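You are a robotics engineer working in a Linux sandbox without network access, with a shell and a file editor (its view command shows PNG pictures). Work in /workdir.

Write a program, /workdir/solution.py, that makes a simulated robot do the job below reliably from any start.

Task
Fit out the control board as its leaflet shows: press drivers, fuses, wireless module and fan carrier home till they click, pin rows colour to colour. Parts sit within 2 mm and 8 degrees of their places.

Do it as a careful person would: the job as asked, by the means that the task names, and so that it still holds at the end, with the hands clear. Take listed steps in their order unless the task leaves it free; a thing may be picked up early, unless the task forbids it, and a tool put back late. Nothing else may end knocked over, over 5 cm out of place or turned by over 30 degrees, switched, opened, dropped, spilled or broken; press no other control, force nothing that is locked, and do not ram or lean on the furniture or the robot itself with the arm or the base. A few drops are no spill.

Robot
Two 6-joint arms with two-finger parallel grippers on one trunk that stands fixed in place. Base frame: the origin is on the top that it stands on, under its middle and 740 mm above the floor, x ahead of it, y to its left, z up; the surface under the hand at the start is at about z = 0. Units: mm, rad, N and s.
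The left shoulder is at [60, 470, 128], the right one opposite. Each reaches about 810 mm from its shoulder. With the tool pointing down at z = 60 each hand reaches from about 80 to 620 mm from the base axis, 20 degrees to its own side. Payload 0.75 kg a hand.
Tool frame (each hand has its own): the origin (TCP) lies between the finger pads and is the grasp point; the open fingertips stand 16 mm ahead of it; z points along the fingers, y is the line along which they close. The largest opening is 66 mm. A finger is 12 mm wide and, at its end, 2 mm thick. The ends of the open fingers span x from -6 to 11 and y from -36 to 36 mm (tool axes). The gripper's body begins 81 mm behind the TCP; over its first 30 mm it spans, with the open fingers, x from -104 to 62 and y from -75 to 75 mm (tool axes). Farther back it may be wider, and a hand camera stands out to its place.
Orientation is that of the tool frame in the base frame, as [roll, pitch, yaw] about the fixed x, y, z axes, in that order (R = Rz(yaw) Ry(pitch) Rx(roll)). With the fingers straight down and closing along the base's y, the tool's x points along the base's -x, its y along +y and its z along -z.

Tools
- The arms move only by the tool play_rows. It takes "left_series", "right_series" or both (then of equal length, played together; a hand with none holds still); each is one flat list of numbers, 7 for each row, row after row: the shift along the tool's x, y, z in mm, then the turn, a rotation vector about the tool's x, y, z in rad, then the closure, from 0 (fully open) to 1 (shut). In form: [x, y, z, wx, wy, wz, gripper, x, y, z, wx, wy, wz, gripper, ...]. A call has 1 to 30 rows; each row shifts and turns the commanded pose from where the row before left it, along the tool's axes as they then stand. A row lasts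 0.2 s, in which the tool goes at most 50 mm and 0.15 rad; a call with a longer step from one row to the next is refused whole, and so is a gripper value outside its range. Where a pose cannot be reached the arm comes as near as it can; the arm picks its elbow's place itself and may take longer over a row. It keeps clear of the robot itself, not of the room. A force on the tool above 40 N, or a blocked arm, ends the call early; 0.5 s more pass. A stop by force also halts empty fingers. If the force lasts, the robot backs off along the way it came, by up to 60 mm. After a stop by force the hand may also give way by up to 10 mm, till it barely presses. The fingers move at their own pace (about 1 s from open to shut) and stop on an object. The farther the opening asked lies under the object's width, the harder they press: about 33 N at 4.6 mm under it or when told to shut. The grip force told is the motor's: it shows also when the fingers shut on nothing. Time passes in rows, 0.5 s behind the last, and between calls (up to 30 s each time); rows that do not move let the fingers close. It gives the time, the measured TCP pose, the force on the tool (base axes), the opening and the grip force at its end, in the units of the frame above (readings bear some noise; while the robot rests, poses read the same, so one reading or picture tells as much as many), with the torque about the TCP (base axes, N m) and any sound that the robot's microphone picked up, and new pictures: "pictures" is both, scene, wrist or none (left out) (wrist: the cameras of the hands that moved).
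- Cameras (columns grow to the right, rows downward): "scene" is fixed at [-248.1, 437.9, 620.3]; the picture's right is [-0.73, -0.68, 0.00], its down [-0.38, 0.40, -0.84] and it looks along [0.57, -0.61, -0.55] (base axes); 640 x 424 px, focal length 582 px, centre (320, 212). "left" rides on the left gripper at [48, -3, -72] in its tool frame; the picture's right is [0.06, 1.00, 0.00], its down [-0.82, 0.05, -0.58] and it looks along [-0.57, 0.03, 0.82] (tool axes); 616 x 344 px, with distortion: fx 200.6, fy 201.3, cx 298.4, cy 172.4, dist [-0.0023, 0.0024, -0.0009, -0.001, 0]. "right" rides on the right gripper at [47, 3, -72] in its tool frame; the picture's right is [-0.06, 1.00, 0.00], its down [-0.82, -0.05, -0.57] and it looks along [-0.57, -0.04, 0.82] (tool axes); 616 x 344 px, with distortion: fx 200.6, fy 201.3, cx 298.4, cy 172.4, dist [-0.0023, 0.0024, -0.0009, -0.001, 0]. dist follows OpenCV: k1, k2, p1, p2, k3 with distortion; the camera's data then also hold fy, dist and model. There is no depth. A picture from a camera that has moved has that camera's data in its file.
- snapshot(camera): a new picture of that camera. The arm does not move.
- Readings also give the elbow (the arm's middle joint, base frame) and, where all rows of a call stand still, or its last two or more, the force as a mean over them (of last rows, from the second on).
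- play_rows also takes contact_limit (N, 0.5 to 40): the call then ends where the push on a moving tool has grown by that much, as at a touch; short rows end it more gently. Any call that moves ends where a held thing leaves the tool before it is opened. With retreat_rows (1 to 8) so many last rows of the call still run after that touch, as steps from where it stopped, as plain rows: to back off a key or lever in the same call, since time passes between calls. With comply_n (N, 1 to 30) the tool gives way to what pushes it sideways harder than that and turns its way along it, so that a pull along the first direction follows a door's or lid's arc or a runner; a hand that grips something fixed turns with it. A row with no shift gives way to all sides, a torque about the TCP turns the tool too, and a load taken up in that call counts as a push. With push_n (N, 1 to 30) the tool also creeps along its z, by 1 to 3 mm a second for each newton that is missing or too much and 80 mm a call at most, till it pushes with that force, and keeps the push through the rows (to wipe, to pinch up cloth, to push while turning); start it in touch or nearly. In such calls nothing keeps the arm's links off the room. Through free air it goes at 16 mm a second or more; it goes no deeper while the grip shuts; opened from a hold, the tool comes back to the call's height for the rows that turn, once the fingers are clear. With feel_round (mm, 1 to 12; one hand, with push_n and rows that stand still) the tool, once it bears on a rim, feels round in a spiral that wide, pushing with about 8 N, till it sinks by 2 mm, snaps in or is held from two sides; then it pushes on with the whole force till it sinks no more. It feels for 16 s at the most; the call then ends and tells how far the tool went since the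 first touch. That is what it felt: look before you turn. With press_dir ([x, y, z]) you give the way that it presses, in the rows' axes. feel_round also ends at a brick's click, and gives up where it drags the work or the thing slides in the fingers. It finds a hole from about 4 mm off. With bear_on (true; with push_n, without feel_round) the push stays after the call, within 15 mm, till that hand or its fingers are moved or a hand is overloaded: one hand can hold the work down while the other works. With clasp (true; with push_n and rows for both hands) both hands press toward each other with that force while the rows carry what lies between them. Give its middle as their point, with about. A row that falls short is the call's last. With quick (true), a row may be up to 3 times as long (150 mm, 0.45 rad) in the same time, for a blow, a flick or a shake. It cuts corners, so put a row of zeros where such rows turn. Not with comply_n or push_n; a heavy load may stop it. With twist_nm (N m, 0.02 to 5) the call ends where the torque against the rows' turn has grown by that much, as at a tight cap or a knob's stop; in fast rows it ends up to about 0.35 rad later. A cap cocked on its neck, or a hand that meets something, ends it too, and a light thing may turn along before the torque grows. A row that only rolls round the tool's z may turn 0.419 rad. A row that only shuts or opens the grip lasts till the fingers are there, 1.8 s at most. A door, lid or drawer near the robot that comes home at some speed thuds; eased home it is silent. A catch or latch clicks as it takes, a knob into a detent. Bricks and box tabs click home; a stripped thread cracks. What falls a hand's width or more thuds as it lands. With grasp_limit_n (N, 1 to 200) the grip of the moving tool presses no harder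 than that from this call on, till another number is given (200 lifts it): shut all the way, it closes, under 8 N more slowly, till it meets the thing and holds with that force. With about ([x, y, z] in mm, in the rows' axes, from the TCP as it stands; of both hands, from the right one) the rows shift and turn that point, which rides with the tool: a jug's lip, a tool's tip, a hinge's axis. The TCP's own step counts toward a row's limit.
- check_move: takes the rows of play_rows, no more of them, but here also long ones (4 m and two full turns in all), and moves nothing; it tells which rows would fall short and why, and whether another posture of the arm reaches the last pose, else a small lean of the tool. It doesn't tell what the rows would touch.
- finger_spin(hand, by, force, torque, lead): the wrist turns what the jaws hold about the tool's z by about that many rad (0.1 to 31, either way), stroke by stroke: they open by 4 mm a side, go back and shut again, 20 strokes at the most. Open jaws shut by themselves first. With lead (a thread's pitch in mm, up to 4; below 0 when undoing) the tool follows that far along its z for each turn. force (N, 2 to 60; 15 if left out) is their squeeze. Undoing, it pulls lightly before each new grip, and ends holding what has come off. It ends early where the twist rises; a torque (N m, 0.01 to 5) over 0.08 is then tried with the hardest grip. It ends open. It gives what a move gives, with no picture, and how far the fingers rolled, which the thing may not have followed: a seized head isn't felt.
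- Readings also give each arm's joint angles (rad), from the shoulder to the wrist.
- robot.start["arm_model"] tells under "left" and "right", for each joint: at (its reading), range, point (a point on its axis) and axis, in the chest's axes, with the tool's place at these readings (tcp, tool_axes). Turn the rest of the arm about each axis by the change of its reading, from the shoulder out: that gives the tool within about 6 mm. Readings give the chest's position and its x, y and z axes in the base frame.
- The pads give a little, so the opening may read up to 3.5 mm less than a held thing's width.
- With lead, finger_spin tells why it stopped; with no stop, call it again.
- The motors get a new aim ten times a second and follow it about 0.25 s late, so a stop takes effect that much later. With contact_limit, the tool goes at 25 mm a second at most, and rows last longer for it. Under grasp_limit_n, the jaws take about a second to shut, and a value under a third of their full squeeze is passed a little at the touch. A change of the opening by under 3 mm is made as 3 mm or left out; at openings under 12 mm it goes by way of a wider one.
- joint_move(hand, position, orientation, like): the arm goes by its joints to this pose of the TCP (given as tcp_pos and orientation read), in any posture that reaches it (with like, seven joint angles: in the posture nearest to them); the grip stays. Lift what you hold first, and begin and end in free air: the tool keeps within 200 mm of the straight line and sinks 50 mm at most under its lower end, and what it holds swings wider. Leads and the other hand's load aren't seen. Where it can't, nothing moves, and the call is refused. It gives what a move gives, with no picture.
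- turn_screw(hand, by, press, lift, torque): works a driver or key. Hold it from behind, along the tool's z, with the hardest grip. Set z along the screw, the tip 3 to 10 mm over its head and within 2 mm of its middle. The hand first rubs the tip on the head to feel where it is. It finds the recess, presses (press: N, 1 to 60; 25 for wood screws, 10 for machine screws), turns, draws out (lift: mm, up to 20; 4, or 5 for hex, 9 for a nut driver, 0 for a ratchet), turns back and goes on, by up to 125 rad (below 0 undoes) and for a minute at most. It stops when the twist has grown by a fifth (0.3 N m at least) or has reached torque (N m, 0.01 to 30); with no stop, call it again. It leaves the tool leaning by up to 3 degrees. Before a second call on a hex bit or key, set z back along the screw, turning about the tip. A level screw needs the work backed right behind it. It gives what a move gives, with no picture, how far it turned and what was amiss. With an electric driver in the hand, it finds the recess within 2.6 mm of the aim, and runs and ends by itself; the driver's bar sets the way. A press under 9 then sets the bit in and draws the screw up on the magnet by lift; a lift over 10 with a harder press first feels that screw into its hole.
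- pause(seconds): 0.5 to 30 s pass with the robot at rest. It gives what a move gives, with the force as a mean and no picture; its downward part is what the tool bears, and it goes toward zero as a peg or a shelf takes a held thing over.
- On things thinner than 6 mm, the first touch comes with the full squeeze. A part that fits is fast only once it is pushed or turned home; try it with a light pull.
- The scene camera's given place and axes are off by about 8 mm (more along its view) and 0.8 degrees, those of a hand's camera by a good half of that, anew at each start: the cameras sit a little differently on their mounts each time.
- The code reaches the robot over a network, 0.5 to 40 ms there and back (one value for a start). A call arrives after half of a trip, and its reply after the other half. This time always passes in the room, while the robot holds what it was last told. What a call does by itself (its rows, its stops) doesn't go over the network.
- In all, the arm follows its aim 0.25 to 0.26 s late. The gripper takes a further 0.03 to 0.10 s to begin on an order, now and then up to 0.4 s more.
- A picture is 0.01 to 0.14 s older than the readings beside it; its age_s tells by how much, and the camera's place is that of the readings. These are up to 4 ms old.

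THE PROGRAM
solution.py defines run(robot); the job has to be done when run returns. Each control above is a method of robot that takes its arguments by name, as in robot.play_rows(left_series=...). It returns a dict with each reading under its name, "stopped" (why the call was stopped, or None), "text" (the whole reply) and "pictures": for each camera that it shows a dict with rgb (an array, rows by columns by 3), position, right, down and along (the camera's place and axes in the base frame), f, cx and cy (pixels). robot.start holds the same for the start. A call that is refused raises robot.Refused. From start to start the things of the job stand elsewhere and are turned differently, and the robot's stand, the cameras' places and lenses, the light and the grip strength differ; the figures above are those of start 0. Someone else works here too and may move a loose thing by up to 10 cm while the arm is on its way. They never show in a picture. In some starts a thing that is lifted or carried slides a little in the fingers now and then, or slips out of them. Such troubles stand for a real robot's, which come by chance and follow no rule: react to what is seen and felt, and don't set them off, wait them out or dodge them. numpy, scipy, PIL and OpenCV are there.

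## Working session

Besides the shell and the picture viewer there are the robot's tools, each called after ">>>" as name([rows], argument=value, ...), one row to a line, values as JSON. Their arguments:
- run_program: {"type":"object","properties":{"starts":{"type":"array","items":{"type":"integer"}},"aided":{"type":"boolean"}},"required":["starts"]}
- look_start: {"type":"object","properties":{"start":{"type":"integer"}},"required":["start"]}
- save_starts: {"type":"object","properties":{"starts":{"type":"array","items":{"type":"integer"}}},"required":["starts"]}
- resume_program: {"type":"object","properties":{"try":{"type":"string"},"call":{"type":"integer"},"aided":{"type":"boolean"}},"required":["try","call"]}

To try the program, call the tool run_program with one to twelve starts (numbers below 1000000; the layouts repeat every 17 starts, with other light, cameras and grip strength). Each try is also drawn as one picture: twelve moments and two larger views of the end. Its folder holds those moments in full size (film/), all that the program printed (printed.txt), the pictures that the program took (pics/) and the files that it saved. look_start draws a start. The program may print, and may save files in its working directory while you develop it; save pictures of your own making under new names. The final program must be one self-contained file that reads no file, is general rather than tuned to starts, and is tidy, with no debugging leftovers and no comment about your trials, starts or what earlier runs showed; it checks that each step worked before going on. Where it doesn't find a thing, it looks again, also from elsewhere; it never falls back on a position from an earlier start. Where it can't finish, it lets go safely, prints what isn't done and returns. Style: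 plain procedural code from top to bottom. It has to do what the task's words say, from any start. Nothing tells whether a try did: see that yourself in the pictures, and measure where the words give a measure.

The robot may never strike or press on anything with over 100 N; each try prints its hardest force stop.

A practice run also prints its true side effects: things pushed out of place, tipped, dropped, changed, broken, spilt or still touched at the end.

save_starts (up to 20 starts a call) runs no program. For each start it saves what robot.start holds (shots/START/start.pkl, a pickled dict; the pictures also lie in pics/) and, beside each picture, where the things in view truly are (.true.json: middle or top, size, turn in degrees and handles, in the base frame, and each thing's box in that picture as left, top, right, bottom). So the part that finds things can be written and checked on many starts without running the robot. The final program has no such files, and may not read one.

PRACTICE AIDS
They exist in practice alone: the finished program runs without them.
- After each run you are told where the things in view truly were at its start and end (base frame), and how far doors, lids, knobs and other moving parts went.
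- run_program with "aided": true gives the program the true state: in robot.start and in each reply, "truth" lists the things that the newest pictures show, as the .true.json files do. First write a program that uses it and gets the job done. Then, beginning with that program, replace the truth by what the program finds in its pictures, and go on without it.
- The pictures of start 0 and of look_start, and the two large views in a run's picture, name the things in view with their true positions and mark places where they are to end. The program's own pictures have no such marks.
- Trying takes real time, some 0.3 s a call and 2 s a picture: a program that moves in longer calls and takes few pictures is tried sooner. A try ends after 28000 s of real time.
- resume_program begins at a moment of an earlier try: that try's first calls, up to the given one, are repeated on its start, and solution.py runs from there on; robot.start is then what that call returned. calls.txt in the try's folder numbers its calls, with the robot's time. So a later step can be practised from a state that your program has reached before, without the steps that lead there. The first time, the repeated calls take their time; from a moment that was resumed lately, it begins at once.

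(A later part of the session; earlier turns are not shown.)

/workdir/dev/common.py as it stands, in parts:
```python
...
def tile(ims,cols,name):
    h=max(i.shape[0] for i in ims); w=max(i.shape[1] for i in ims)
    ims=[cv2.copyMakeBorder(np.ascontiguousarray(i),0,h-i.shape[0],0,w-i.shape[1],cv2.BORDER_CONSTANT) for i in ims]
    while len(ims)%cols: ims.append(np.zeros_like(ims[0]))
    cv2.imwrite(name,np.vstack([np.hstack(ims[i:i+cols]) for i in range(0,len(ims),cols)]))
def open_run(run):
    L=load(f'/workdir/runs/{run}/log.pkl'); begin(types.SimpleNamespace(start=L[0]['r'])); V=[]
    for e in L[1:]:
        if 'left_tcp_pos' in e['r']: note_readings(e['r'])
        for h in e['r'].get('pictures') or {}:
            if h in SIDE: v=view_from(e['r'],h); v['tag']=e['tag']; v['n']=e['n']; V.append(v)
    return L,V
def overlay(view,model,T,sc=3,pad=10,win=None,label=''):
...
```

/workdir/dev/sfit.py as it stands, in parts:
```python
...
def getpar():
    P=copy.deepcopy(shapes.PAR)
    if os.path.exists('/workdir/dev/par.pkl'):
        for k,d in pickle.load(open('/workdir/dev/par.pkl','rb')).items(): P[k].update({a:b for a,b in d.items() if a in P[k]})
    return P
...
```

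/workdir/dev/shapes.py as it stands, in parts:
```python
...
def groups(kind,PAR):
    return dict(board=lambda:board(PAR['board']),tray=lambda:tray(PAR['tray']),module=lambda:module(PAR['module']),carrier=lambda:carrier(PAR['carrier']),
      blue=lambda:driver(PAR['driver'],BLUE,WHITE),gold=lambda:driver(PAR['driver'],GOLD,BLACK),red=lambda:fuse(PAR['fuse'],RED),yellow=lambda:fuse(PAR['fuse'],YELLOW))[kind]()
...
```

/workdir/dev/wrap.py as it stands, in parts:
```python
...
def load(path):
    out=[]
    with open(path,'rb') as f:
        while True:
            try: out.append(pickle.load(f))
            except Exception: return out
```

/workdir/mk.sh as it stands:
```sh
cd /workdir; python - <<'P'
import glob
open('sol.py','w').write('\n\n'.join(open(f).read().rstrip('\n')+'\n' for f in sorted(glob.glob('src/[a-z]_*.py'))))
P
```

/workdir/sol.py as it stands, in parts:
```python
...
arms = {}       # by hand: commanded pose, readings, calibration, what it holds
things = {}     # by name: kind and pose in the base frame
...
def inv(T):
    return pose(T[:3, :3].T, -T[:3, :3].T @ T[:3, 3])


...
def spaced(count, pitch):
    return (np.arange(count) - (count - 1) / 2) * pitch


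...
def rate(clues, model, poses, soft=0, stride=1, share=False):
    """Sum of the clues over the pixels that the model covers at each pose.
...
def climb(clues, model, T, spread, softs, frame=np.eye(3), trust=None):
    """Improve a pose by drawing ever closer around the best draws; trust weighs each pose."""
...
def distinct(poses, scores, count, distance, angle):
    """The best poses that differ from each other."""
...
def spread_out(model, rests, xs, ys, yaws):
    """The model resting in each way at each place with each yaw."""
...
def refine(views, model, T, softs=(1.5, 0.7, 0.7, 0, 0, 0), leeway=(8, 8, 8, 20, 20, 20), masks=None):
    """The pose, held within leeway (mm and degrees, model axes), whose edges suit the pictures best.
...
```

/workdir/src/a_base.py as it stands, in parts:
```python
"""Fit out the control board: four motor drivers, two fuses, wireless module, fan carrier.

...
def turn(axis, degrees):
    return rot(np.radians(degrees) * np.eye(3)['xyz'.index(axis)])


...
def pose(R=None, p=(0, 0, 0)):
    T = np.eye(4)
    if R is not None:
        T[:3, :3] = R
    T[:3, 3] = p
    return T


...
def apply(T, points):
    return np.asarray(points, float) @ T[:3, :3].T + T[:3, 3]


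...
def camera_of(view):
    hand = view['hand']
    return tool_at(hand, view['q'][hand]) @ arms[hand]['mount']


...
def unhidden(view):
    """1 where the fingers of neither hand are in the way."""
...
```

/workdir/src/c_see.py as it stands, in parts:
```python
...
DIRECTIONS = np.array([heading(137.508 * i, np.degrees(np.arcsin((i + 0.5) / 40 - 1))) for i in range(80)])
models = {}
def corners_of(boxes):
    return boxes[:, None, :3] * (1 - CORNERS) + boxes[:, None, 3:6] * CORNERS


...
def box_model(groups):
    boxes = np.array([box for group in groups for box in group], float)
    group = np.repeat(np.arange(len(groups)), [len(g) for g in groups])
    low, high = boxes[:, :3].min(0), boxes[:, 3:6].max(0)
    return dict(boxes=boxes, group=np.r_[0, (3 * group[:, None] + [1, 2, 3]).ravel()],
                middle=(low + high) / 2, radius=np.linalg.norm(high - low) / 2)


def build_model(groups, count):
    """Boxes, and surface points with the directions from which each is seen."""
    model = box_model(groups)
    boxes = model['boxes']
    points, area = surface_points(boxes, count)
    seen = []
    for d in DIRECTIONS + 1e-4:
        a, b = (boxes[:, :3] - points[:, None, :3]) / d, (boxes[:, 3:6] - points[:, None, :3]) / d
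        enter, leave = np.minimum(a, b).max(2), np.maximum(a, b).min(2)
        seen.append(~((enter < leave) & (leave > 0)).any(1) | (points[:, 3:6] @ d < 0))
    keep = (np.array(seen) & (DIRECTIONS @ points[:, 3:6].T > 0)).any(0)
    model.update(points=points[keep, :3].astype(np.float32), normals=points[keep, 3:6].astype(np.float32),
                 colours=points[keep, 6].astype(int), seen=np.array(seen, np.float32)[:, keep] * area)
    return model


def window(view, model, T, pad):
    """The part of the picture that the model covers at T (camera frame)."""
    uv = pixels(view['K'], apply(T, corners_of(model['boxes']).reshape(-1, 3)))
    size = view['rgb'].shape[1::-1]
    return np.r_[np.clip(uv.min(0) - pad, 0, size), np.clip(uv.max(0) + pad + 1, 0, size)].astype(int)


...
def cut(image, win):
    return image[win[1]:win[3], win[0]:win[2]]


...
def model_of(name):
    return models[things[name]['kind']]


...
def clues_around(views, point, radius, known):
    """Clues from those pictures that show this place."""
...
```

```bash
cd /workdir; cat > src/e_find.py <<'E'
# ---------------------------------------------------------------- the table as a map

CELL, MAP_LOW, MAP_SHAPE = 2.0, np.array([-120.0, -680.0]), (420, 680)


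def height_map(names):
    """Height of the top of these things in each cell."""
    heights = np.zeros(MAP_SHAPE, np.float32)
    hulls = [corners for name in names for corners in apply(things[name]['pose'], corners_of(model_of(name)['boxes']))]
    for corners in sorted(hulls, key=lambda each: each[:, 2].max()):
        outline = cv2.convexHull(((corners[:, 1::-1] - MAP_LOW[::-1]) * 8 / CELL).astype(np.int32))
        cv2.fillConvexPoly(heights, outline, float(corners[:, 2].max()), shift=3)
    return heights


def on_map(grid, points):
    cells = np.clip(np.round((points[..., :2] - MAP_LOW) / CELL).astype(int), 0, np.array(MAP_SHAPE) - 1)
    return grid[cells[..., 0], cells[..., 1]]


def hover(model, poses, ground):
    """How far the model is above the ground at each pose."""
    points = np.vstack([model['points'][::5], model['hull']]) @ poses[:, :3, :3].transpose(0, 2, 1)
    points += poses[:, None, :3, 3]
    return (points[..., 2] - on_map(ground, points)).min(1)


def ground_of(names):
    """Heights on which a loose thing may rest, a little inside the edges of these things."""
    return cv2.erode(height_map(names), np.ones((3, 3), np.uint8))


# ---------------------------------------------------------------- finding the parts

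def merit(clues, model, T):
    """Sum of the clues for this pose, and their mean where it is in view."""
    total, count = rate(clues, model, T[None], share=True)
    return total[0], total[0] / (count[0] + 30)


def first_guesses(clues, kind, point, ground, reach, count):
    model = models[kind]
    steps = spaced(2 * int(reach / 4) + 1, 4.0)
    poses = spread_out(model, model['rests'], point[0] + steps, point[1] + steps, np.arange(0, model['period'], 20))
    poses[:, 2, 3] -= np.minimum(hover(model, poses, ground), 0)
    return distinct(poses, rate(clues, model, poses, 1.5, 4), count, 10, 35)


def locate(views, kind, point, known, reach=5, guesses=()):
    """The pose of a part of this kind near point, with its merit."""
    model, ground = models[kind], ground_of(known)
    clues = clues_around(views, point, 28 + reach, known)
    if not clues:
        return None, (0, 0)

    def resting(poses):
        return -np.minimum((hover(model, poses, ground) / 0.8) ** 2, 25)

    starts = list(guesses) + first_guesses(clues, kind, point, ground, reach, 6)
    found = np.array([climb(clues, model, T, [2, 2, 1.5, 8, 8, 10], [1.5] * 3 + [0] * 3, trust=resting) for T in starts])
    found = [climb(clues, model, T, [1, 1, 1, 5, 5, 5], [0] * 5, trust=resting)
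             for T in distinct(found, rate(clues, model, found), 2, 4, 20)]
    masks = [unhidden(view) for view in views]
    found = [refine(views, model, T, masks=masks) for T in found]
    return max(((T, merit(clues, model, T)) for T in found), key=lambda each: each[1])
E
python - <<'E'
s=open('/workdir/src/c_see.py').read()
s=s.replace("""def build_model(groups, count):
    \"\"\"Boxes, and surface points with the directions from which each is seen.\"\"\"
    model = box_model(groups)
    boxes = model['boxes']
""","""def build_model(groups, count, **facts):
    \"\"\"Boxes, and surface points with the directions from which each is seen.\"\"\"
    model = dict(box_model(groups), **facts)
    boxes = model['boxes']
    corners = corners_of(boxes).reshape(-1, 3)
    model['hull'] = corners[np.unique((corners @ DIRECTIONS.T).argmax(0))]
""")
open('/workdir/src/c_see.py','w').write(s)
E
cat >> dev/shapes.py <<'E'
def build_all(P):
    tumbled=[turn('x',a) for a in(0,101,-101,180)]+[turn('y',a) for a in(104,-104)]
    for k in('board','tray'): models[k]=build_model(groups(k,P),3000)
    for k in('blue','gold','module'): models[k]=build_model(groups(k,P),1100,rests=tumbled,period=360)
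    for k in('red','yellow'): models[k]=build_model(groups(k,P),500,rests=[turn('y',90),turn('x',90),turn('x',180),turn('x',0)],period=360)
    models['carrier']=build_model(groups('carrier',P),1200,rests=[np.eye(3)],period=180)
E
sh mk.sh; cat > dev/t5.py <<'E'
from common import *
import shapes
from sfit import getpar
t=time.time(); shapes.build_all(getpar()); print(time.time()-t,{k:len(m['points']) for k,m in models.items()})
ims=[]; items=[]
for run in sys.argv[2:]:
    L,V=open_run(run); a,th,s=pickle.load(open(f'/workdir/dev/cal_{run.replace("005","007")}.pkl','rb')); arms.update(a); things.update(th); del s
    small=[x for x in L[0]['r']['truth'] if x['name'].split()[-1] in('driver','fuse','module')]; del L
    for i,x in enumerate(small):
        kind=x['name'].split()[0].replace('wireless','module'); views=[v for v in V if v['tag']=='part%d'%i]
        if run.startswith('005'): views=[v for v in V if v['tag']=={1:'blue',3:'gold',4:'fuse',6:'wl'}.get(i) and v['n'] not in(36,37,38,39)]
        if not views: continue
        t=time.time(); T,q=locate(views,kind,np.array(x['centre']),['board','tray']); m=models[kind]
        print(run[4:],i,kind,'d',apply(T,m['middle'])-x['centre'],'tilt %.0f/%d'%(np.degrees(np.arccos(T[2,2])),x['tilt']),'yaw %.0f/%d'%(np.degrees(np.arctan2(T[1,0],T[0,0])),x['yaw']),'q %.2f'%q[1],'h %.1f'%hover(m,T[None],ground_of(['board','tray']))[0],'%.1fs'%(time.time()-t))
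        for v in views:
            Tc=inv(camera_of(v))@T; ims.append(overlay(v,m,Tc,3,6,label='%s %d'%(run[9:],i))[:150,:150]); w=window(v,m,Tc,20)
            vv=dict(v,rgb=cut(v['rgb'],w).copy(),K=v['K']-np.c_[np.zeros((3,2)),[w[0],w[1],0]]); items.append(dict(view=vv,kind=kind,T=Tc,mask=cut(unhidden(v),w).copy(),q=q[1],err=np.linalg.norm(apply(T,m['middle'])-x['centre']),run=run,i=i,C=camera_of(v),truth=x))
tile(ims,12,f'/workdir/v/{sys.argv[1]}.png'); pickle.dump(items,open(f'/workdir/dev/items_{sys.argv[1]}.pkl','wb'))
E
python dev/t5.py a 007_start0 007_start3 008_start14 008_start9
```

```text
3.4929699897766113 {'board': 1425, 'tray': 2202, 'blue': 575, 'gold': 575, 'module': 723, 'red': 491, 'yellow': 491, 'carrier': 993}
start0 0 blue d [ 1.46 -1.89  1.62] tilt 102/101 yaw 41/131 q 0.55 h 0.4 0.2s
start0 1 blue d [ 1.77 -1.89  0.03] tilt 178/180 yaw -7/83 q 0.51 h 0.3 0.2s
start0 2 blue d [ 1.82 -1.37  2.34] tilt 100/101 yaw -69/20 q 0.56 h 1.5 0.2s
start0 3 gold d [ 1.93 -2.29 -0.83] tilt 98/101 yaw 67/155 q 0.63 h -1.8 0.2s
start0 4 red d [ 1.56 -3.3  -1.59] tilt 87/90 yaw -33/58 q 0.70 h -1.2 0.2s
start0 5 yellow d [ 2.6  -1.03 -0.02] tilt 91/90 yaw 14/-27 q 0.60 h 0.3 0.2s
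start0 6 module d [ 2.56 -1.27  0.97] tilt 2/0 yaw 2/-88 q 0.32 h 0.2 0.1s
start3 0 blue d [-7.49 -1.01  0.53] tilt 101/101 yaw -23/66 q 0.49 h -0.6 0.2s
start3 1 blue d [-7.82 -0.27  0.27] tilt 102/101 yaw -139/-49 q 0.49 h -1.1 0.2s
start3 2 blue d [-7.41  0.64 -0.4 ] tilt 102/101 yaw 44/135 q 0.49 h -1.6 0.2s
start3 3 gold d [-8.73  0.99 -0.49] tilt 100/101 yaw -14/76 q 0.55 h -1.4 0.2s
start3 4 red d [-7.53 -0.14 -0.83] tilt 89/90 yaw -53/74 q 0.63 h -0.5 0.2s
start3 5 yellow d [-6.98 -1.14  0.32] tilt 72/180 yaw 111/42 q 0.47 h 4.5 0.1s
start3 6 module d [-8.09  0.4   0.82] tilt 16/18 yaw -145/126 q 0.28 h 1.5 0.2s
start14 0 blue d [-0.73 -2.94  0.25] tilt 102/101 yaw -11/80 q 0.53 h -2.0 0.2s
start14 1 blue d [-1.95 -4.26  0.93] tilt 102/101 yaw -46/44 q 0.35 h -0.4 0.1s
start14 2 blue d [-2.38 -3.01  2.22] tilt 103/101 yaw -170/102 q 0.33 h 0.8 0.2s
start14 3 gold d [ 0.15 -6.98 -8.03] tilt 18/13 yaw 52/-39 q 0.25 h -10.1 0.2s
start14 4 red d [-2.32 -2.08 -3.44] tilt 81/90 yaw 103/-147 q 0.69 h -3.9 0.2s
start14 5 yellow d [-0.45 -3.6  -0.16] tilt 90/90 yaw 147/-108 q 0.46 h 0.3 0.2s
start14 6 module d [-4.89 -3.27  0.5 ] tilt 114/0 yaw -114/51 q -0.03 h -6.5 0.2s
start9 0 blue d [5.19 0.77 2.63] tilt 99/101 yaw -27/64 q 0.49 h 1.8 0.2s
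start9 1 blue d [4.46 0.55 0.89] tilt 100/101 yaw -82/8 q 0.51 h -0.3 0.2s
start9 2 blue d [4.95 0.73 0.39] tilt 101/101 yaw 68/158 q 0.46 h -0.7 0.2s
start9 3 gold d [5.54 0.94 0.26] tilt 120/118 yaw 143/-127 q 0.41 h -0.7 0.2s
start9 5 yellow d [5.4 0.1 0.2] tilt 93/90 yaw -1/-131 q 0.61 h -0.2 0.2s
```

View /workdir/v/a.png

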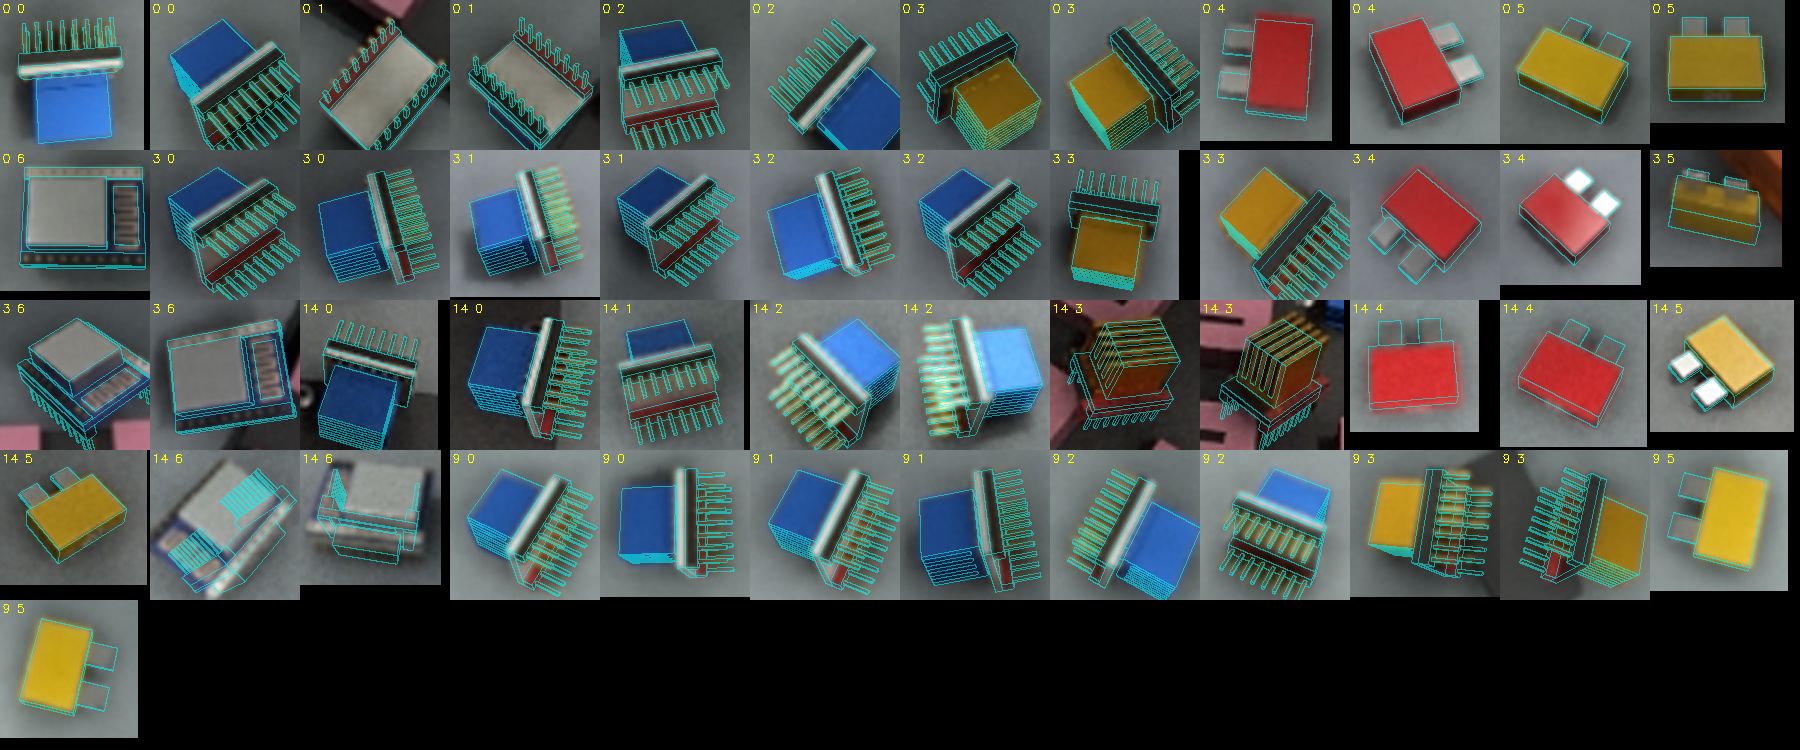

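```bash
cd /workdir && ls && wc -l src/*.py dev/*.py && cat mk.sh && cat src/a_base.py
```

```text
__pycache__
crop.py
dev
lsheet.py
mk.sh
pics
runs
sheet.py
shots
sol.py
solution.py
src
start0
v
  312 src/a_base.py
   27 src/b_models.py
  184 src/c_see.py
  225 src/d_fit.py
   65 src/e_find.py
   93 dev/base.py
   33 dev/calib1.py
   16 dev/col0.py
   64 dev/collect1.py
   27 dev/common.py
   89 dev/eng.py
   13 dev/fing0.py
   62 dev/fing1.py
   14 dev/fitboard0.py
   34 dev/fitboard1.py
   14 dev/fitboard2.py
   41 dev/gcal.py
   15 dev/rect.py
   40 dev/sfit.py
   18 dev/sh.py
   30 dev/shapefit.py
   49 dev/shapes.py
   17 dev/t1.py
   38 dev/t2.py
   12 dev/t3.py
   31 dev/t4.py
   18 dev/t5.py
   19 dev/wrap.py
 1600 total
cd /workdir; python - <<'P'
import glob
open('sol.py','w').write('\n\n'.join(open(f).read().rstrip('\n')+'\n' for f in sorted(glob.glob('src/[a-z]_*.py'))))
P
"""Fit out the control board: four motor drivers, two fuses, wireless module, fan carrier.

Both wrist cameras find the things by comparing box models with the pictures. The bolted board
and tray serve to calibrate the arms. A part that lies on its side is picked by the left hand
and passed to the right one, which takes it from its top and presses it home.
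"""
import itertools

import cv2
import numpy as np
from scipy.optimize import least_squares
from scipy.spatial.transform import Rotation

cv2.setNumThreads(1)

SIDE = {'left': 1.0, 'right': -1.0}
OTHER = {'left': 'right', 'right': 'left'}
UP = np.array([0.0, 0.0, 1.0])

link = {}       # the robot and the random numbers
arms = {}       # by hand: commanded pose, readings, calibration, what it holds
things = {}     # by name: kind and pose in the base frame


class Setback(Exception):
    """A step did not work; the part is looked for again."""


# ---------------------------------------------------------------- poses

def rot(vector):
    return cv2.Rodrigues(np.asarray(vector, float))[0]


def turn(axis, degrees):
    return rot(np.radians(degrees) * np.eye(3)['xyz'.index(axis)])


def rotvec(R):
    return Rotation.from_matrix(R).as_rotvec()


def pose(R=None, p=(0, 0, 0)):
    T = np.eye(4)
    if R is not None:
        T[:3, :3] = R
    T[:3, 3] = p
    return T


def shift(x, y, z):
    return pose(None, (x, y, z))


def inv(T):
    return pose(T[:3, :3].T, -T[:3, :3].T @ T[:3, 3])


def apply(T, points):
    return np.asarray(points, float) @ T[:3, :3].T + T[:3, 3]


def nudge(T, step):
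    """T moved by a shift and a rotation vector along its own axes."""
    return T @ pose(rot(step[3:]), step[:3])


def between(A, B):
    """The step that nudges A onto B."""
    D = inv(A) @ B
    return np.r_[D[:3, 3], rotvec(D[:3, :3])]


def apart(A, B):
    """Distance in mm and angle in degrees."""
    step = between(A, B)
    return np.linalg.norm(step[:3]), np.degrees(np.linalg.norm(step[3:]))


def carry_step(T):
    """Matrix that turns a step of a frame into the step of the frame fixed to it at T."""
    R = T[:3, :3].T
    return np.block([[R, -R @ np.cross(np.eye(3), T[:3, 3])], [np.zeros((3, 3)), R]])


def unit(vector):
    return np.asarray(vector, float) / np.linalg.norm(vector)


def heading(azimuth, elevation):
    a, e = np.radians([azimuth, elevation])
    return np.array([np.cos(a) * np.cos(e), np.sin(a) * np.cos(e), np.sin(e)])


def axes(z, y):
    """Rotation with this z and, as near as may be, this y."""
    x = unit(np.cross(y, z))
    return np.array([x, np.cross(unit(z), x), unit(z)]).T


# ---------------------------------------------------------------- arms

JOINT_LOW = np.array([-2.0, -1.0, 0.3, -2.6, 0.25, -2.9])
JOINT_HIGH = np.array([2.6, 1.15, 2.75, 2.6, 2.1, 2.9])
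FRICTION = np.array([3.5, 14.0, 8.0, 3.5, 3.5, 3.5]) / 1000     # rad that a joint trails its aim
QUARTER = pose(turn('y', 90))


def forward(hand, q):
    s = -SIDE[hand]
    return (pose(rot([0, 0, s * q[0]]) @ rot([0, q[1], 0]), [60, -470 * s, 128])
            @ pose(rot([0, q[2] - np.pi / 2, 0]) @ rot([s * q[3], 0, 0]), [59.55, 0, 300])
            @ pose(rot([0, q[4], 0]) @ rot([s * q[5], 0, 0]), [300, 0, 0])
            @ shift(199.8, 0, 0) @ QUARTER)


def backward(hand, T):
    """Joint angles, elbow up, that put the tool at T; beyond reach the arm is stretched out."""
    s = -SIDE[hand]
    wrist = T[:3, 3] - 199.8 * T[:3, 2] - [60, -470 * s, 128]
    swing, level = np.arctan2(wrist[1], wrist[0]), np.hypot(wrist[0], wrist[1])
    span, upper = np.linalg.norm(wrist), np.hypot(59.55, 300)
    rise = np.arctan2(wrist[2], level) + np.arccos(
        np.clip((upper ** 2 + span ** 2 - 300 ** 2) / (2 * upper * span), -1, 1))
    fall = np.arccos(np.clip((span ** 2 - upper ** 2 - 300 ** 2) / (2 * upper * 300), -1, 1)) - rise
    shoulder = np.pi / 2 - rise - np.arctan2(59.55, 300)
    R = (rot([0, 0, swing]) @ rot([0, fall, 0])).T @ T[:3, :3] @ QUARTER[:3, :3].T
    return np.array([s * swing, shoulder, fall - shoulder + np.pi / 2,
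                     s * np.arctan2(R[1, 0], -R[2, 0]), np.arccos(np.clip(R[0, 0], -1, 1)),
                     s * np.arctan2(R[0, 1], R[0, 2])])


def tool_at(hand, q=None):
    """True pose of the tool at these readings, or at the latest ones."""
    return forward(hand, (arms[hand]['q'] if q is None else q) + arms[hand]['offsets'])


def joints_for(hand, T):
    """The readings at which the tool truly is at T."""
    return backward(hand, T) - arms[hand]['offsets']


def joint_room(hand, T):
    """Distance in rad from the nearest joint limit; negative where T cannot be reached."""
    q = joints_for(hand, T)
    return min((q - JOINT_LOW).min(), (JOINT_HIGH - q).min())


def read_pose(reply, hand):
    return pose(Rotation.from_euler('xyz', reply[hand + '_orientation']).as_matrix(),
                reply[hand + '_tcp_pos'])


def note_readings(reply):
    for hand, arm in arms.items():
        arm['q'] = backward(hand, read_pose(reply, hand))
        arm['gap'] = reply[hand + '_finger_gap']
        arm['squeeze'] = reply[hand + '_gripper_force']
        arm['force'] = np.array(reply[hand + '_force'], float)


def play(hand, aims, pictures='none', **options):
    """Command one hand through these joint aims; returns the last reply."""
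    arm = arms[hand]
    poses = [forward(hand, q) for q in aims]
    while True:
        batch, poses = poses[:30], poses[30:]
        rows = [np.r_[between(A, B), arm['grip']] for A, B in zip([arm['aim']] + batch, batch)]
        reply = link['robot'].play_rows(**{hand + '_series': np.ravel(rows).tolist()},
                                        pictures='none' if poses else pictures, **options)
        note_readings(reply)
        distance, angle = apart(batch[-1], read_pose(reply, hand))
        lost = reply['stopped'] or 'push_n' in options or distance > 30 or angle > 8
        arm['aim'] = read_pose(reply, hand) if lost else batch[-1]
        if lost or not poses:
            return reply


def in_steps(hand, corners, pace):
    """Joint aims from the present one through these, in rows of at most pace mm."""
    aims, q = [], backward(hand, arms[hand]['aim'])
    for goal in corners:
        count = 1
        while True:
            qs = np.linspace(q, goal, count + 1)
            poses = [forward(hand, each) for each in qs]
            worst = (np.array([apart(A, B) for A, B in zip(poses, poses[1:])]) / [pace, 8.0]).max()
            if worst <= 1:
                break
            count = max(count + 1, int(count * worst))
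        aims += list(qs[1:])
        q = goal
    return aims


def lead(way):
    """How far each aim must lie ahead for the joints to go this way against their friction."""
    return FRICTION * np.clip(way / 0.002, -1, 1)


def glide(hand, T, pace=15.0, **options):
    """Move the tool to T on a straight line."""
    A = tool_at(hand)
    step = between(A, T)
    count = int(np.ceil(max(np.linalg.norm(step[:3]) / pace, np.linalg.norm(step[3:]) / 0.1, 1)))
    qs = [arms[hand]['q']] + [joints_for(hand, nudge(A, step * (i + 1) / count)) for i in range(count)]
    aims = in_steps(hand, [b + lead((b - a) * count) for a, b in zip(qs, qs[1:])], 45.0)
    return play(hand, aims + aims[-1:], **options)


def swing(hand, stations, **options):
    """Move by the joints through these joint readings."""
    last = ([arms[hand]['q']] + stations)[-2]
    aims = in_steps(hand, stations[:-1] + [stations[-1] + lead(stations[-1] - last)], 42.0)
    return play(hand, aims + aims[-1:], **options)


def settle(hand, T, within=0.7, tries=5):
    """Trim the joints till the tool is at T."""
    arm, goal = arms[hand], joints_for(hand, T)
    for _ in range(tries):
        distance, angle = apart(tool_at(hand), T)
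        if distance < within and angle < 0.6:
            return
        way = goal - arm['q']
        ahead = (backward(hand, arm['aim']) - arm['q']) * np.sign(way)
        aim = goal + np.sign(way) * np.clip(ahead, 0.8 * FRICTION, 2.5 * FRICTION)
        play(hand, in_steps(hand, [np.where(np.abs(way) > 0.001, aim, arm['q'])], 45.0))


def set_gap(hand, gap, rows=3, **options):
    arms[hand]['grip'] = float(np.clip(1 - gap / 66.0, 0, 1))
    return play(hand, [backward(hand, arms[hand]['aim'])] * rows, **options)


# ---------------------------------------------------------------- pictures

# Sections of a finger in the tool frame: z, the span in x, the span in y beyond half the gap.
FINGER = np.array([[16, -1.6, 8.5, 0.1, 1.5], [-24, -16.0, 16.4, 4.1, 19.7],
                   [-44, -23.2, 25.0, 6.1, 29.0], [-72, -33.3, 25.0, 8.9, 32.0]])


def finger_corners(gap, sign, margin=0.0):
    """Corners of the sections of one finger, grown by margin."""
    return np.array([[[x, sign * (gap / 2 + y), z + margin]
                      for x in (x0 - margin, x1 + margin) for y in (y0 - margin, y1 + margin)]
                     for z, x0, x1, y0, y1 in FINGER])


def view_from(reply, hand):
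    """A picture without distortion, with the readings that go with it."""
    picture = reply['pictures'][hand]
    K = np.array([[picture['f'], 0, picture['cx']], [0, picture.get('fy', picture['f']), picture['cy']],
                  [0, 0, 1.0]])
    maps = cv2.initUndistortRectifyMap(K, np.array(picture.get('dist', np.zeros(5)), float), None, K,
                                       picture['rgb'].shape[1::-1], cv2.CV_32FC1)
    rgb = cv2.remap(np.ascontiguousarray(picture['rgb']), *maps, cv2.INTER_CUBIC,
                    borderMode=cv2.BORDER_REPLICATE)
    return dict(hand=hand, rgb=rgb, K=K, q={h: arms[h]['q'] for h in arms},
                gap={h: arms[h]['gap'] for h in arms})


def snap(hand):
    return view_from(link['robot'].snapshot(camera=hand), hand)


def camera_of(view):
    hand = view['hand']
    return tool_at(hand, view['q'][hand]) @ arms[hand]['mount']


def pixels(K, points):
    depth = np.maximum(points[..., 2:], 3.0)
    return points[..., :2] / depth * [K[0, 0], K[1, 1]] + K[:2, 2]


def fill_hull(mask, K, points):
    points = points[points[:, 2] > 3]
    if len(points):
        outline = cv2.convexHull(np.clip(pixels(K, points) * 8, -3e4, 3e4).astype(np.int32))
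        cv2.fillConvexPoly(mask, outline, 0, shift=3)


def unhidden(view):
    """1 where the fingers of neither hand are in the way."""
    mask = np.ones(view['rgb'].shape[:2], np.uint8)
    to_camera = inv(camera_of(view))
    for hand in arms:
        T = to_camera @ tool_at(hand, view['q'][hand])
        for sign in (1, -1):
            corners = apply(T, finger_corners(view['gap'][hand], sign, 0.8 if hand == view['hand'] else 2.0))
            for near, far in zip(corners, corners[1:]):
                fill_hull(mask, view['K'], np.linspace(near, far, 8).reshape(-1, 3))
    return mask


def looking_at(hand, target, distance, azimuth, elevation, low=0.0):
    """Tool pose whose camera sees target from that side; low turns the view past it."""
    away = heading(azimuth, elevation)
    R = turn('z', azimuth + 180) @ turn('y', elevation - 55 - low) @ np.diag([-1.0, 1.0, -1.0])
    return pose(R, np.asarray(target) + distance * away - R @ arms[hand]['mount'][:3, 3])


def begin(robot):
    link.update(robot=robot, random=np.random.default_rng(0))
    things.clear()
    for hand in SIDE:
        picture, tool = robot.start['pictures'][hand], read_pose(robot.start, hand)
        R = Rotation.from_matrix(np.array([picture['right'], picture['down'], picture['along']]).T)
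        mount = inv(tool) @ pose(R.as_matrix(), picture['position'])
        arms[hand] = dict(aim=tool, grip=0.0, offsets=np.zeros(6), mount=mount, holds=None)
    note_readings(robot.start)
```

```bash
cd /workdir && cat src/b_models.py dev/shapes.py && python -c "
import pickle
P=pickle.load(open('dev/par.pkl','rb'))
for k,v in P.items(): print(k, {a:round(float(b),2) for a,b in v.items()} if isinstance(v,dict) else v)
"
```

```text
# ---------------------------------------------------------------- what the things look like

(TABLE, ORANGE, GREEN, RED, BLACK, WHITE, YELLOW, PINK, BLUE, GOLD, NAVY, STEEL, BRASS) = range(13)

# Colour against that of the table, least and most brightness of a face, spread of the hue.
COLOURS = np.array([
    [1.00, 1.00, 1.00, 0.50, 1.35, 0.035], [1.68, 0.83, 0.42, 0.35, 1.30, 0.10],
    [0.36, 0.61, 0.44, 0.45, 1.60, 0.10], [1.45, 0.42, 0.41, 0.30, 1.40, 0.13],
    [0.41, 0.36, 0.35, 0.20, 1.25, 0.09], [1.85, 1.72, 1.58, 0.50, 1.30, 0.05],
    [1.62, 1.25, 0.33, 0.35, 1.30, 0.10], [1.55, 0.92, 1.12, 0.35, 1.30, 0.07],
    [0.27, 0.56, 1.06, 0.30, 1.60, 0.13], [1.25, 0.86, 0.17, 0.30, 1.70, 0.12],
    [0.36, 0.45, 0.78, 0.35, 1.40, 0.10], [1.25, 1.14, 1.08, 0.50, 1.80, 0.04],
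    [1.00, 0.85, 0.55, 0.35, 1.80, 0.12]])


def blocks(colour, xs, ys, length, width, z0, z1):
    """A group of equal boxes, one at each x and y."""
    return [[x - length / 2, y - width / 2, z0, x + length / 2, y + width / 2, z1, colour]
            for x in np.atleast_1d(xs) for y in np.atleast_1d(ys)]


def spaced(count, pitch):
    return (np.arange(count) - (count - 1) / 2) * pitch


def both(a):
    return np.array([-a, a])
from sol import *
def socket(p,colour,x,ys,l,w,n,row,z0,z1):
    ys=np.atleast_1d(ys)
    return [blocks(colour,x,ys+w/4,l,w/2,z0,z1),blocks(BLACK,x,ys-w/4,l,w/2,z0,z1),blocks(BLACK,x+spaced(n,p['pitch']),ys+row/2,p['hh'],p['hh'],z1,z1+.02)]
def board(p):
    ys=spaced(4,p['sp']); z=p['pz']
    return ([blocks(ORANGE,p['fx'],0,p['fl'],p['fw'],0,p['fz']),blocks(GREEN,0,0,p['pl'],p['pw'],z-1.6,z),blocks(BLACK,0,0,p['pl']-3,p['pw']-3,p['fz'],z-1.6)]
      +socket(p,RED,p['sx'],ys,p['sl'],p['sw'],8,p['srow'],z,p['sz'])+socket(p,WHITE,p['wx'],p['wy'],p['wl'],p['ww'],10,p['wrow'],z,p['wz'])
      +[blocks(WHITE,p['kx'],ys,p['kl'],p['kw'],z,p['kz']),blocks(BLACK,p['cx'],p['cy'],p['cs'],p['cs'],z,p['cz'])]
      +[g for c,y in((RED,p['hy1']),(YELLOW,p['hy2'])) for g in(blocks(c,p['hx'],y,p['hl'],p['hw'],z,p['hz']),blocks(BLACK,p['hx'],y+both(p['sd']),p['slw'],p['sll'],p['hz'],p['hz']+.02))]
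      +[g for s in(1,-1) for g in(blocks(ORANGE,p['ox'],s*p['oy'],p['ol'],p['ow'],p['fz'],p['oz']),blocks(ORANGE,p['tx'],s*p['ty'],p['tw'],p['tw'],0,p['tz']),blocks(BLACK,p['hox']+both(p['hd']),s*p['hoy'],p['hs'],p['hs'],p['oz'],p['oz']+.02))])
def tray(p):
    ys=spaced(4,p['sp']); z=p['bz']
    return [blocks(BLACK,p['px'],0,p['pl'],p['pw'],0,p['pz'])]+[blocks(PINK,p['bx'],y,p['bl'],p['bw'],p['pz'],z) for y in ys]+[blocks(PINK,-p['bx'],y,p['bl'],p['bw'],p['pz'],z) for y in ys[1:]]+[
      blocks(BLACK,p['bx'],np.add.outer(ys,both(p['dr'])).ravel(),p['dl'],p['dw'],z,z+.02),blocks(BLACK,-p['bx'],ys[1]+both(p['mr']),p['ml'],p['dw'],z,z+.02),
      blocks(BLACK,-p['bx'],np.add.outer(ys[2:],both(p['fr'])).ravel(),p['fw'],p['fl'],z,z+.02)]
def driver(p,sink,plate):
    r=p['row']/2; t=p['h']+p['t']
    return [blocks(RED,0,r,p['l'],p['hw'],0,p['h']),blocks(BLACK,0,-r,p['l'],p['hw'],0,p['h']),blocks(plate,0,0,p['l'],p['w'],p['h'],t),
      blocks(sink,p['sx'],0,p['sl'],p['sw'],p['s0'],p['s1']),blocks(sink,p['sx'],spaced(4,p['fp']),p['sl']+.04,p['fw'],p['f0'],p['s1']+.02),
      blocks(BRASS,spaced(8,p['pitch']),both(r),p['pw'],p['pw'],-p['pin'],0),blocks(BLACK,p['sx'],0,p['cl'],p['cl'],t,p['s0'])]
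def module(p):
    r=p['row']/2; t=p['h']+p['t']
    return [blocks(WHITE,0,r,p['l'],p['hw'],0,p['h']),blocks(BLACK,0,-r,p['l'],p['hw'],0,p['h']),blocks(NAVY,0,0,p['l'],p['w'],p['h'],t),
      blocks(WHITE,0,p['tr'],p['l'],p['tw'],t,p['tz']),blocks(BLACK,0,-p['tr'],p['l'],p['tw'],t,p['tz']),
      blocks(STEEL,p['sx'],0,p['sl'],p['sw'],t,p['s1']),blocks(BRASS,p['ax'],0,p['al'],p['aw'],t,t+.05),
      blocks(BRASS,spaced(10,p['pitch']),both(r),p['pw'],p['pw'],-p['pin'],0)]
def fuse(p,c): return [blocks(c,0,0,p['t'],p['w'],0,p['h']),blocks(STEEL,0,both(p['sd']),p['bt'],p['bw'],-p['bl'],0)]
def carrier(p):
    return [blocks(WHITE,0,0,p['l'],p['w'],p['z0'],p['z1']),blocks(WHITE,0,both(p['ly']),p['ll'],p['lw'],0,p['z0']),blocks(BLACK,0,0,p['fs'],p['fs'],p['z1'],p['fz']),
      blocks(WHITE,both(p['px']),both(p['py']),p['ps'],p['ps'],-p['pl'],0)]
PAR=dict(
 board=dict(fx=-1,fl=111,fw=187.8,fz=3.8,pl=100.6,pw=144.5,pz=11.5,sx=17.5,sp=34,sl=24.5,sw=19.4,sz=20.5,srow=13.2,pitch=2.6,hh=1.7,wx=-26.4,wy=-46.1,wl=29.6,ww=24.7,wz=20.3,wrow=18.5,
  kx=42.5,kl=6.2,kw=13.2,kz=19,cx=-24.5,cy=-14.9,cs=13.8,cz=13.3,hx=-27.5,hy1=52.2,hy2=16.2,hl=10,hw=23,hz=20.3,sd=4.6,slw=1.8,sll=5.9,ox=17.4,oy=83.8,ol=48,ow=16,oz=16.5,tx=-.6,ty=104,tw=23.6,tz=4,hox=17.3,hoy=83.8,hd=14,hs=5.9),
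 tray=dict(px=0,pl=92,pw=172,pz=4,sp=46,bx=27,bl=36,bw=32,bz=14,dr=6.35,dl=21,dw=2.5,mr=8.9,ml=26,fr=4.6,fw=1.8,fl=6),
 driver=dict(row=12.7,h=2.5,t=1.6,l=20.3,w=15.2,hw=2.5,sx=0,sl=14,sw=12,s0=5,s1=17,fp=2.7,fw=1.4,f0=7,pitch=2.54,pw=.7,pin=6,cl=8),
 module=dict(row=17.8,h=2.5,t=1.6,l=25.4,w=20.3,hw=2.5,tr=8.9,tw=2.5,tz=4.6,sx=-3,sl=16,sw=14,s1=8.5,ax=9,al=5,aw=12,pitch=2.54,pw=.7,pin=6),
 fuse=dict(t=5,w=19,h=12.3,sd=4.6,bt=.8,bw=5.2,bl=6.5),
 carrier=dict(l=44,w=180,z0=28,z1=32,ly=84,ll=44,lw=12,fs=40,fz=42,px=14,py=84,ps=5,pl=6))
def groups(kind,PAR):
    return dict(board=lambda:board(PAR['board']),tray=lambda:tray(PAR['tray']),module=lambda:module(PAR['module']),carrier=lambda:carrier(PAR['carrier']),
      blue=lambda:driver(PAR['driver'],BLUE,WHITE),gold=lambda:driver(PAR['driver'],GOLD,BLACK),red=lambda:fuse(PAR['fuse'],RED),yellow=lambda:fuse(PAR['fuse'],YELLOW))[kind]()
FAMILY=dict(board='board',tray='tray',module='module',carrier='carrier',blue='driver',gold='driver',red='fuse',yellow='fuse')
def build_all(P):
    tumbled=[turn('x',a) for a in(0,101,-101,180)]+[turn('y',a) for a in(104,-104)]
    for k in('board','tray'): models[k]=build_model(groups(k,P),3000)
    for k in('blue','gold','module'): models[k]=build_model(groups(k,P),1100,rests=tumbled,period=360)
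    for k in('red','yellow'): models[k]=build_model(groups(k,P),500,rests=[turn('y',90),turn('x',90),turn('x',180),turn('x',0)],period=360)
    models['carrier']=build_model(groups('carrier',P),1200,rests=[np.eye(3)],period=180)
board {'fx': -0.78, 'fl': 111.41, 'fw': 188.59, 'fz': 3.83, 'pl': 100.57, 'pw': 144.43, 'pz': 12.1, 'sx': 17.69, 'sp': 34.0, 'sl': 24.63, 'sw': 19.46, 'sz': 20.93, 'srow': 12.7, 'pitch': 2.54, 'hh': 2.02, 'wx': -26.29, 'wy': -46.13, 'wl': 29.71, 'ww': 24.48, 'wz': 20.95, 'wrow': 17.8, 'kx': 42.69, 'kl': 6.36, 'kw': 13.3, 'kz': 19.31, 'cx': -24.49, 'cy': -14.96, 'cs': 13.82, 'cz': 14.03, 'hx': -27.34, 'hy1': 52.12, 'hy2': 16.0, 'hl': 10.16, 'hw': 23.08, 'hz': 20.79, 'sd': 4.61, 'slw': 1.76, 'sll': 5.95, 'ox': 17.66, 'oy': 83.92, 'ol': 48.22, 'ow': 15.95, 'oz': 16.73, 'tx': -0.11, 'ty': 104.61, 'tw': 23.8, 'tz': 3.93, 'hox': 17.55, 'hoy': 84.09, 'hd': 14.0, 'hs': 5.74}
tray {'px': 0.16, 'pl': 93.57, 'pw': 171.4, 'pz': 4.96, 'sp': 45.0, 'bx': 25.94, 'bl': 33.94, 'bw': 29.98, 'bz': 14.0, 'dr': 6.34, 'dl': 20.89, 'dw': 2.57, 'mr': 8.91, 'ml': 25.93, 'fr': 4.61, 'fw': 2.44, 'fl': 6.65}
driver {'row': 12.7, 'h': 2.5, 't': 1.6, 'l': 20.3, 'w': 15.2, 'hw': 2.5, 'sx': 0.0, 'sl': 14.0, 'sw': 12.0, 's0': 5.0, 's1': 17.0, 'fp': 2.7, 'fw': 1.4, 'f0': 7.0, 'pitch': 2.54, 'pw': 0.7, 'pin': 6.0, 'cl': 8.0}
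module {'row': 17.8, 'h': 2.5, 't': 1.6, 'l': 25.4, 'w': 20.3, 'hw': 2.5, 'tr': 8.9, 'tw': 2.5, 'tz': 4.6, 'sx': -3.0, 'sl': 16.0, 'sw': 14.0, 's1': 8.5, 'ax': 9.0, 'al': 5.0, 'aw': 12.0, 'pitch': 2.54, 'pw': 0.7, 'pin': 6.0}
fuse {'t': 5.0, 'w': 19.0, 'h': 12.3, 'sd': 4.6, 'bt': 0.8, 'bw': 5.2, 'bl': 6.5}
carrier {'l': 44.0, 'w': 180.0, 'z0': 28.0, 'z1': 32.0, 'ly': 84.0, 'll': 44.0, 'lw': 12.0, 'fs': 40.0, 'fz': 42.0, 'px': 14.0, 'py': 84.0, 'ps': 5.0, 'pl': 6.0}
```

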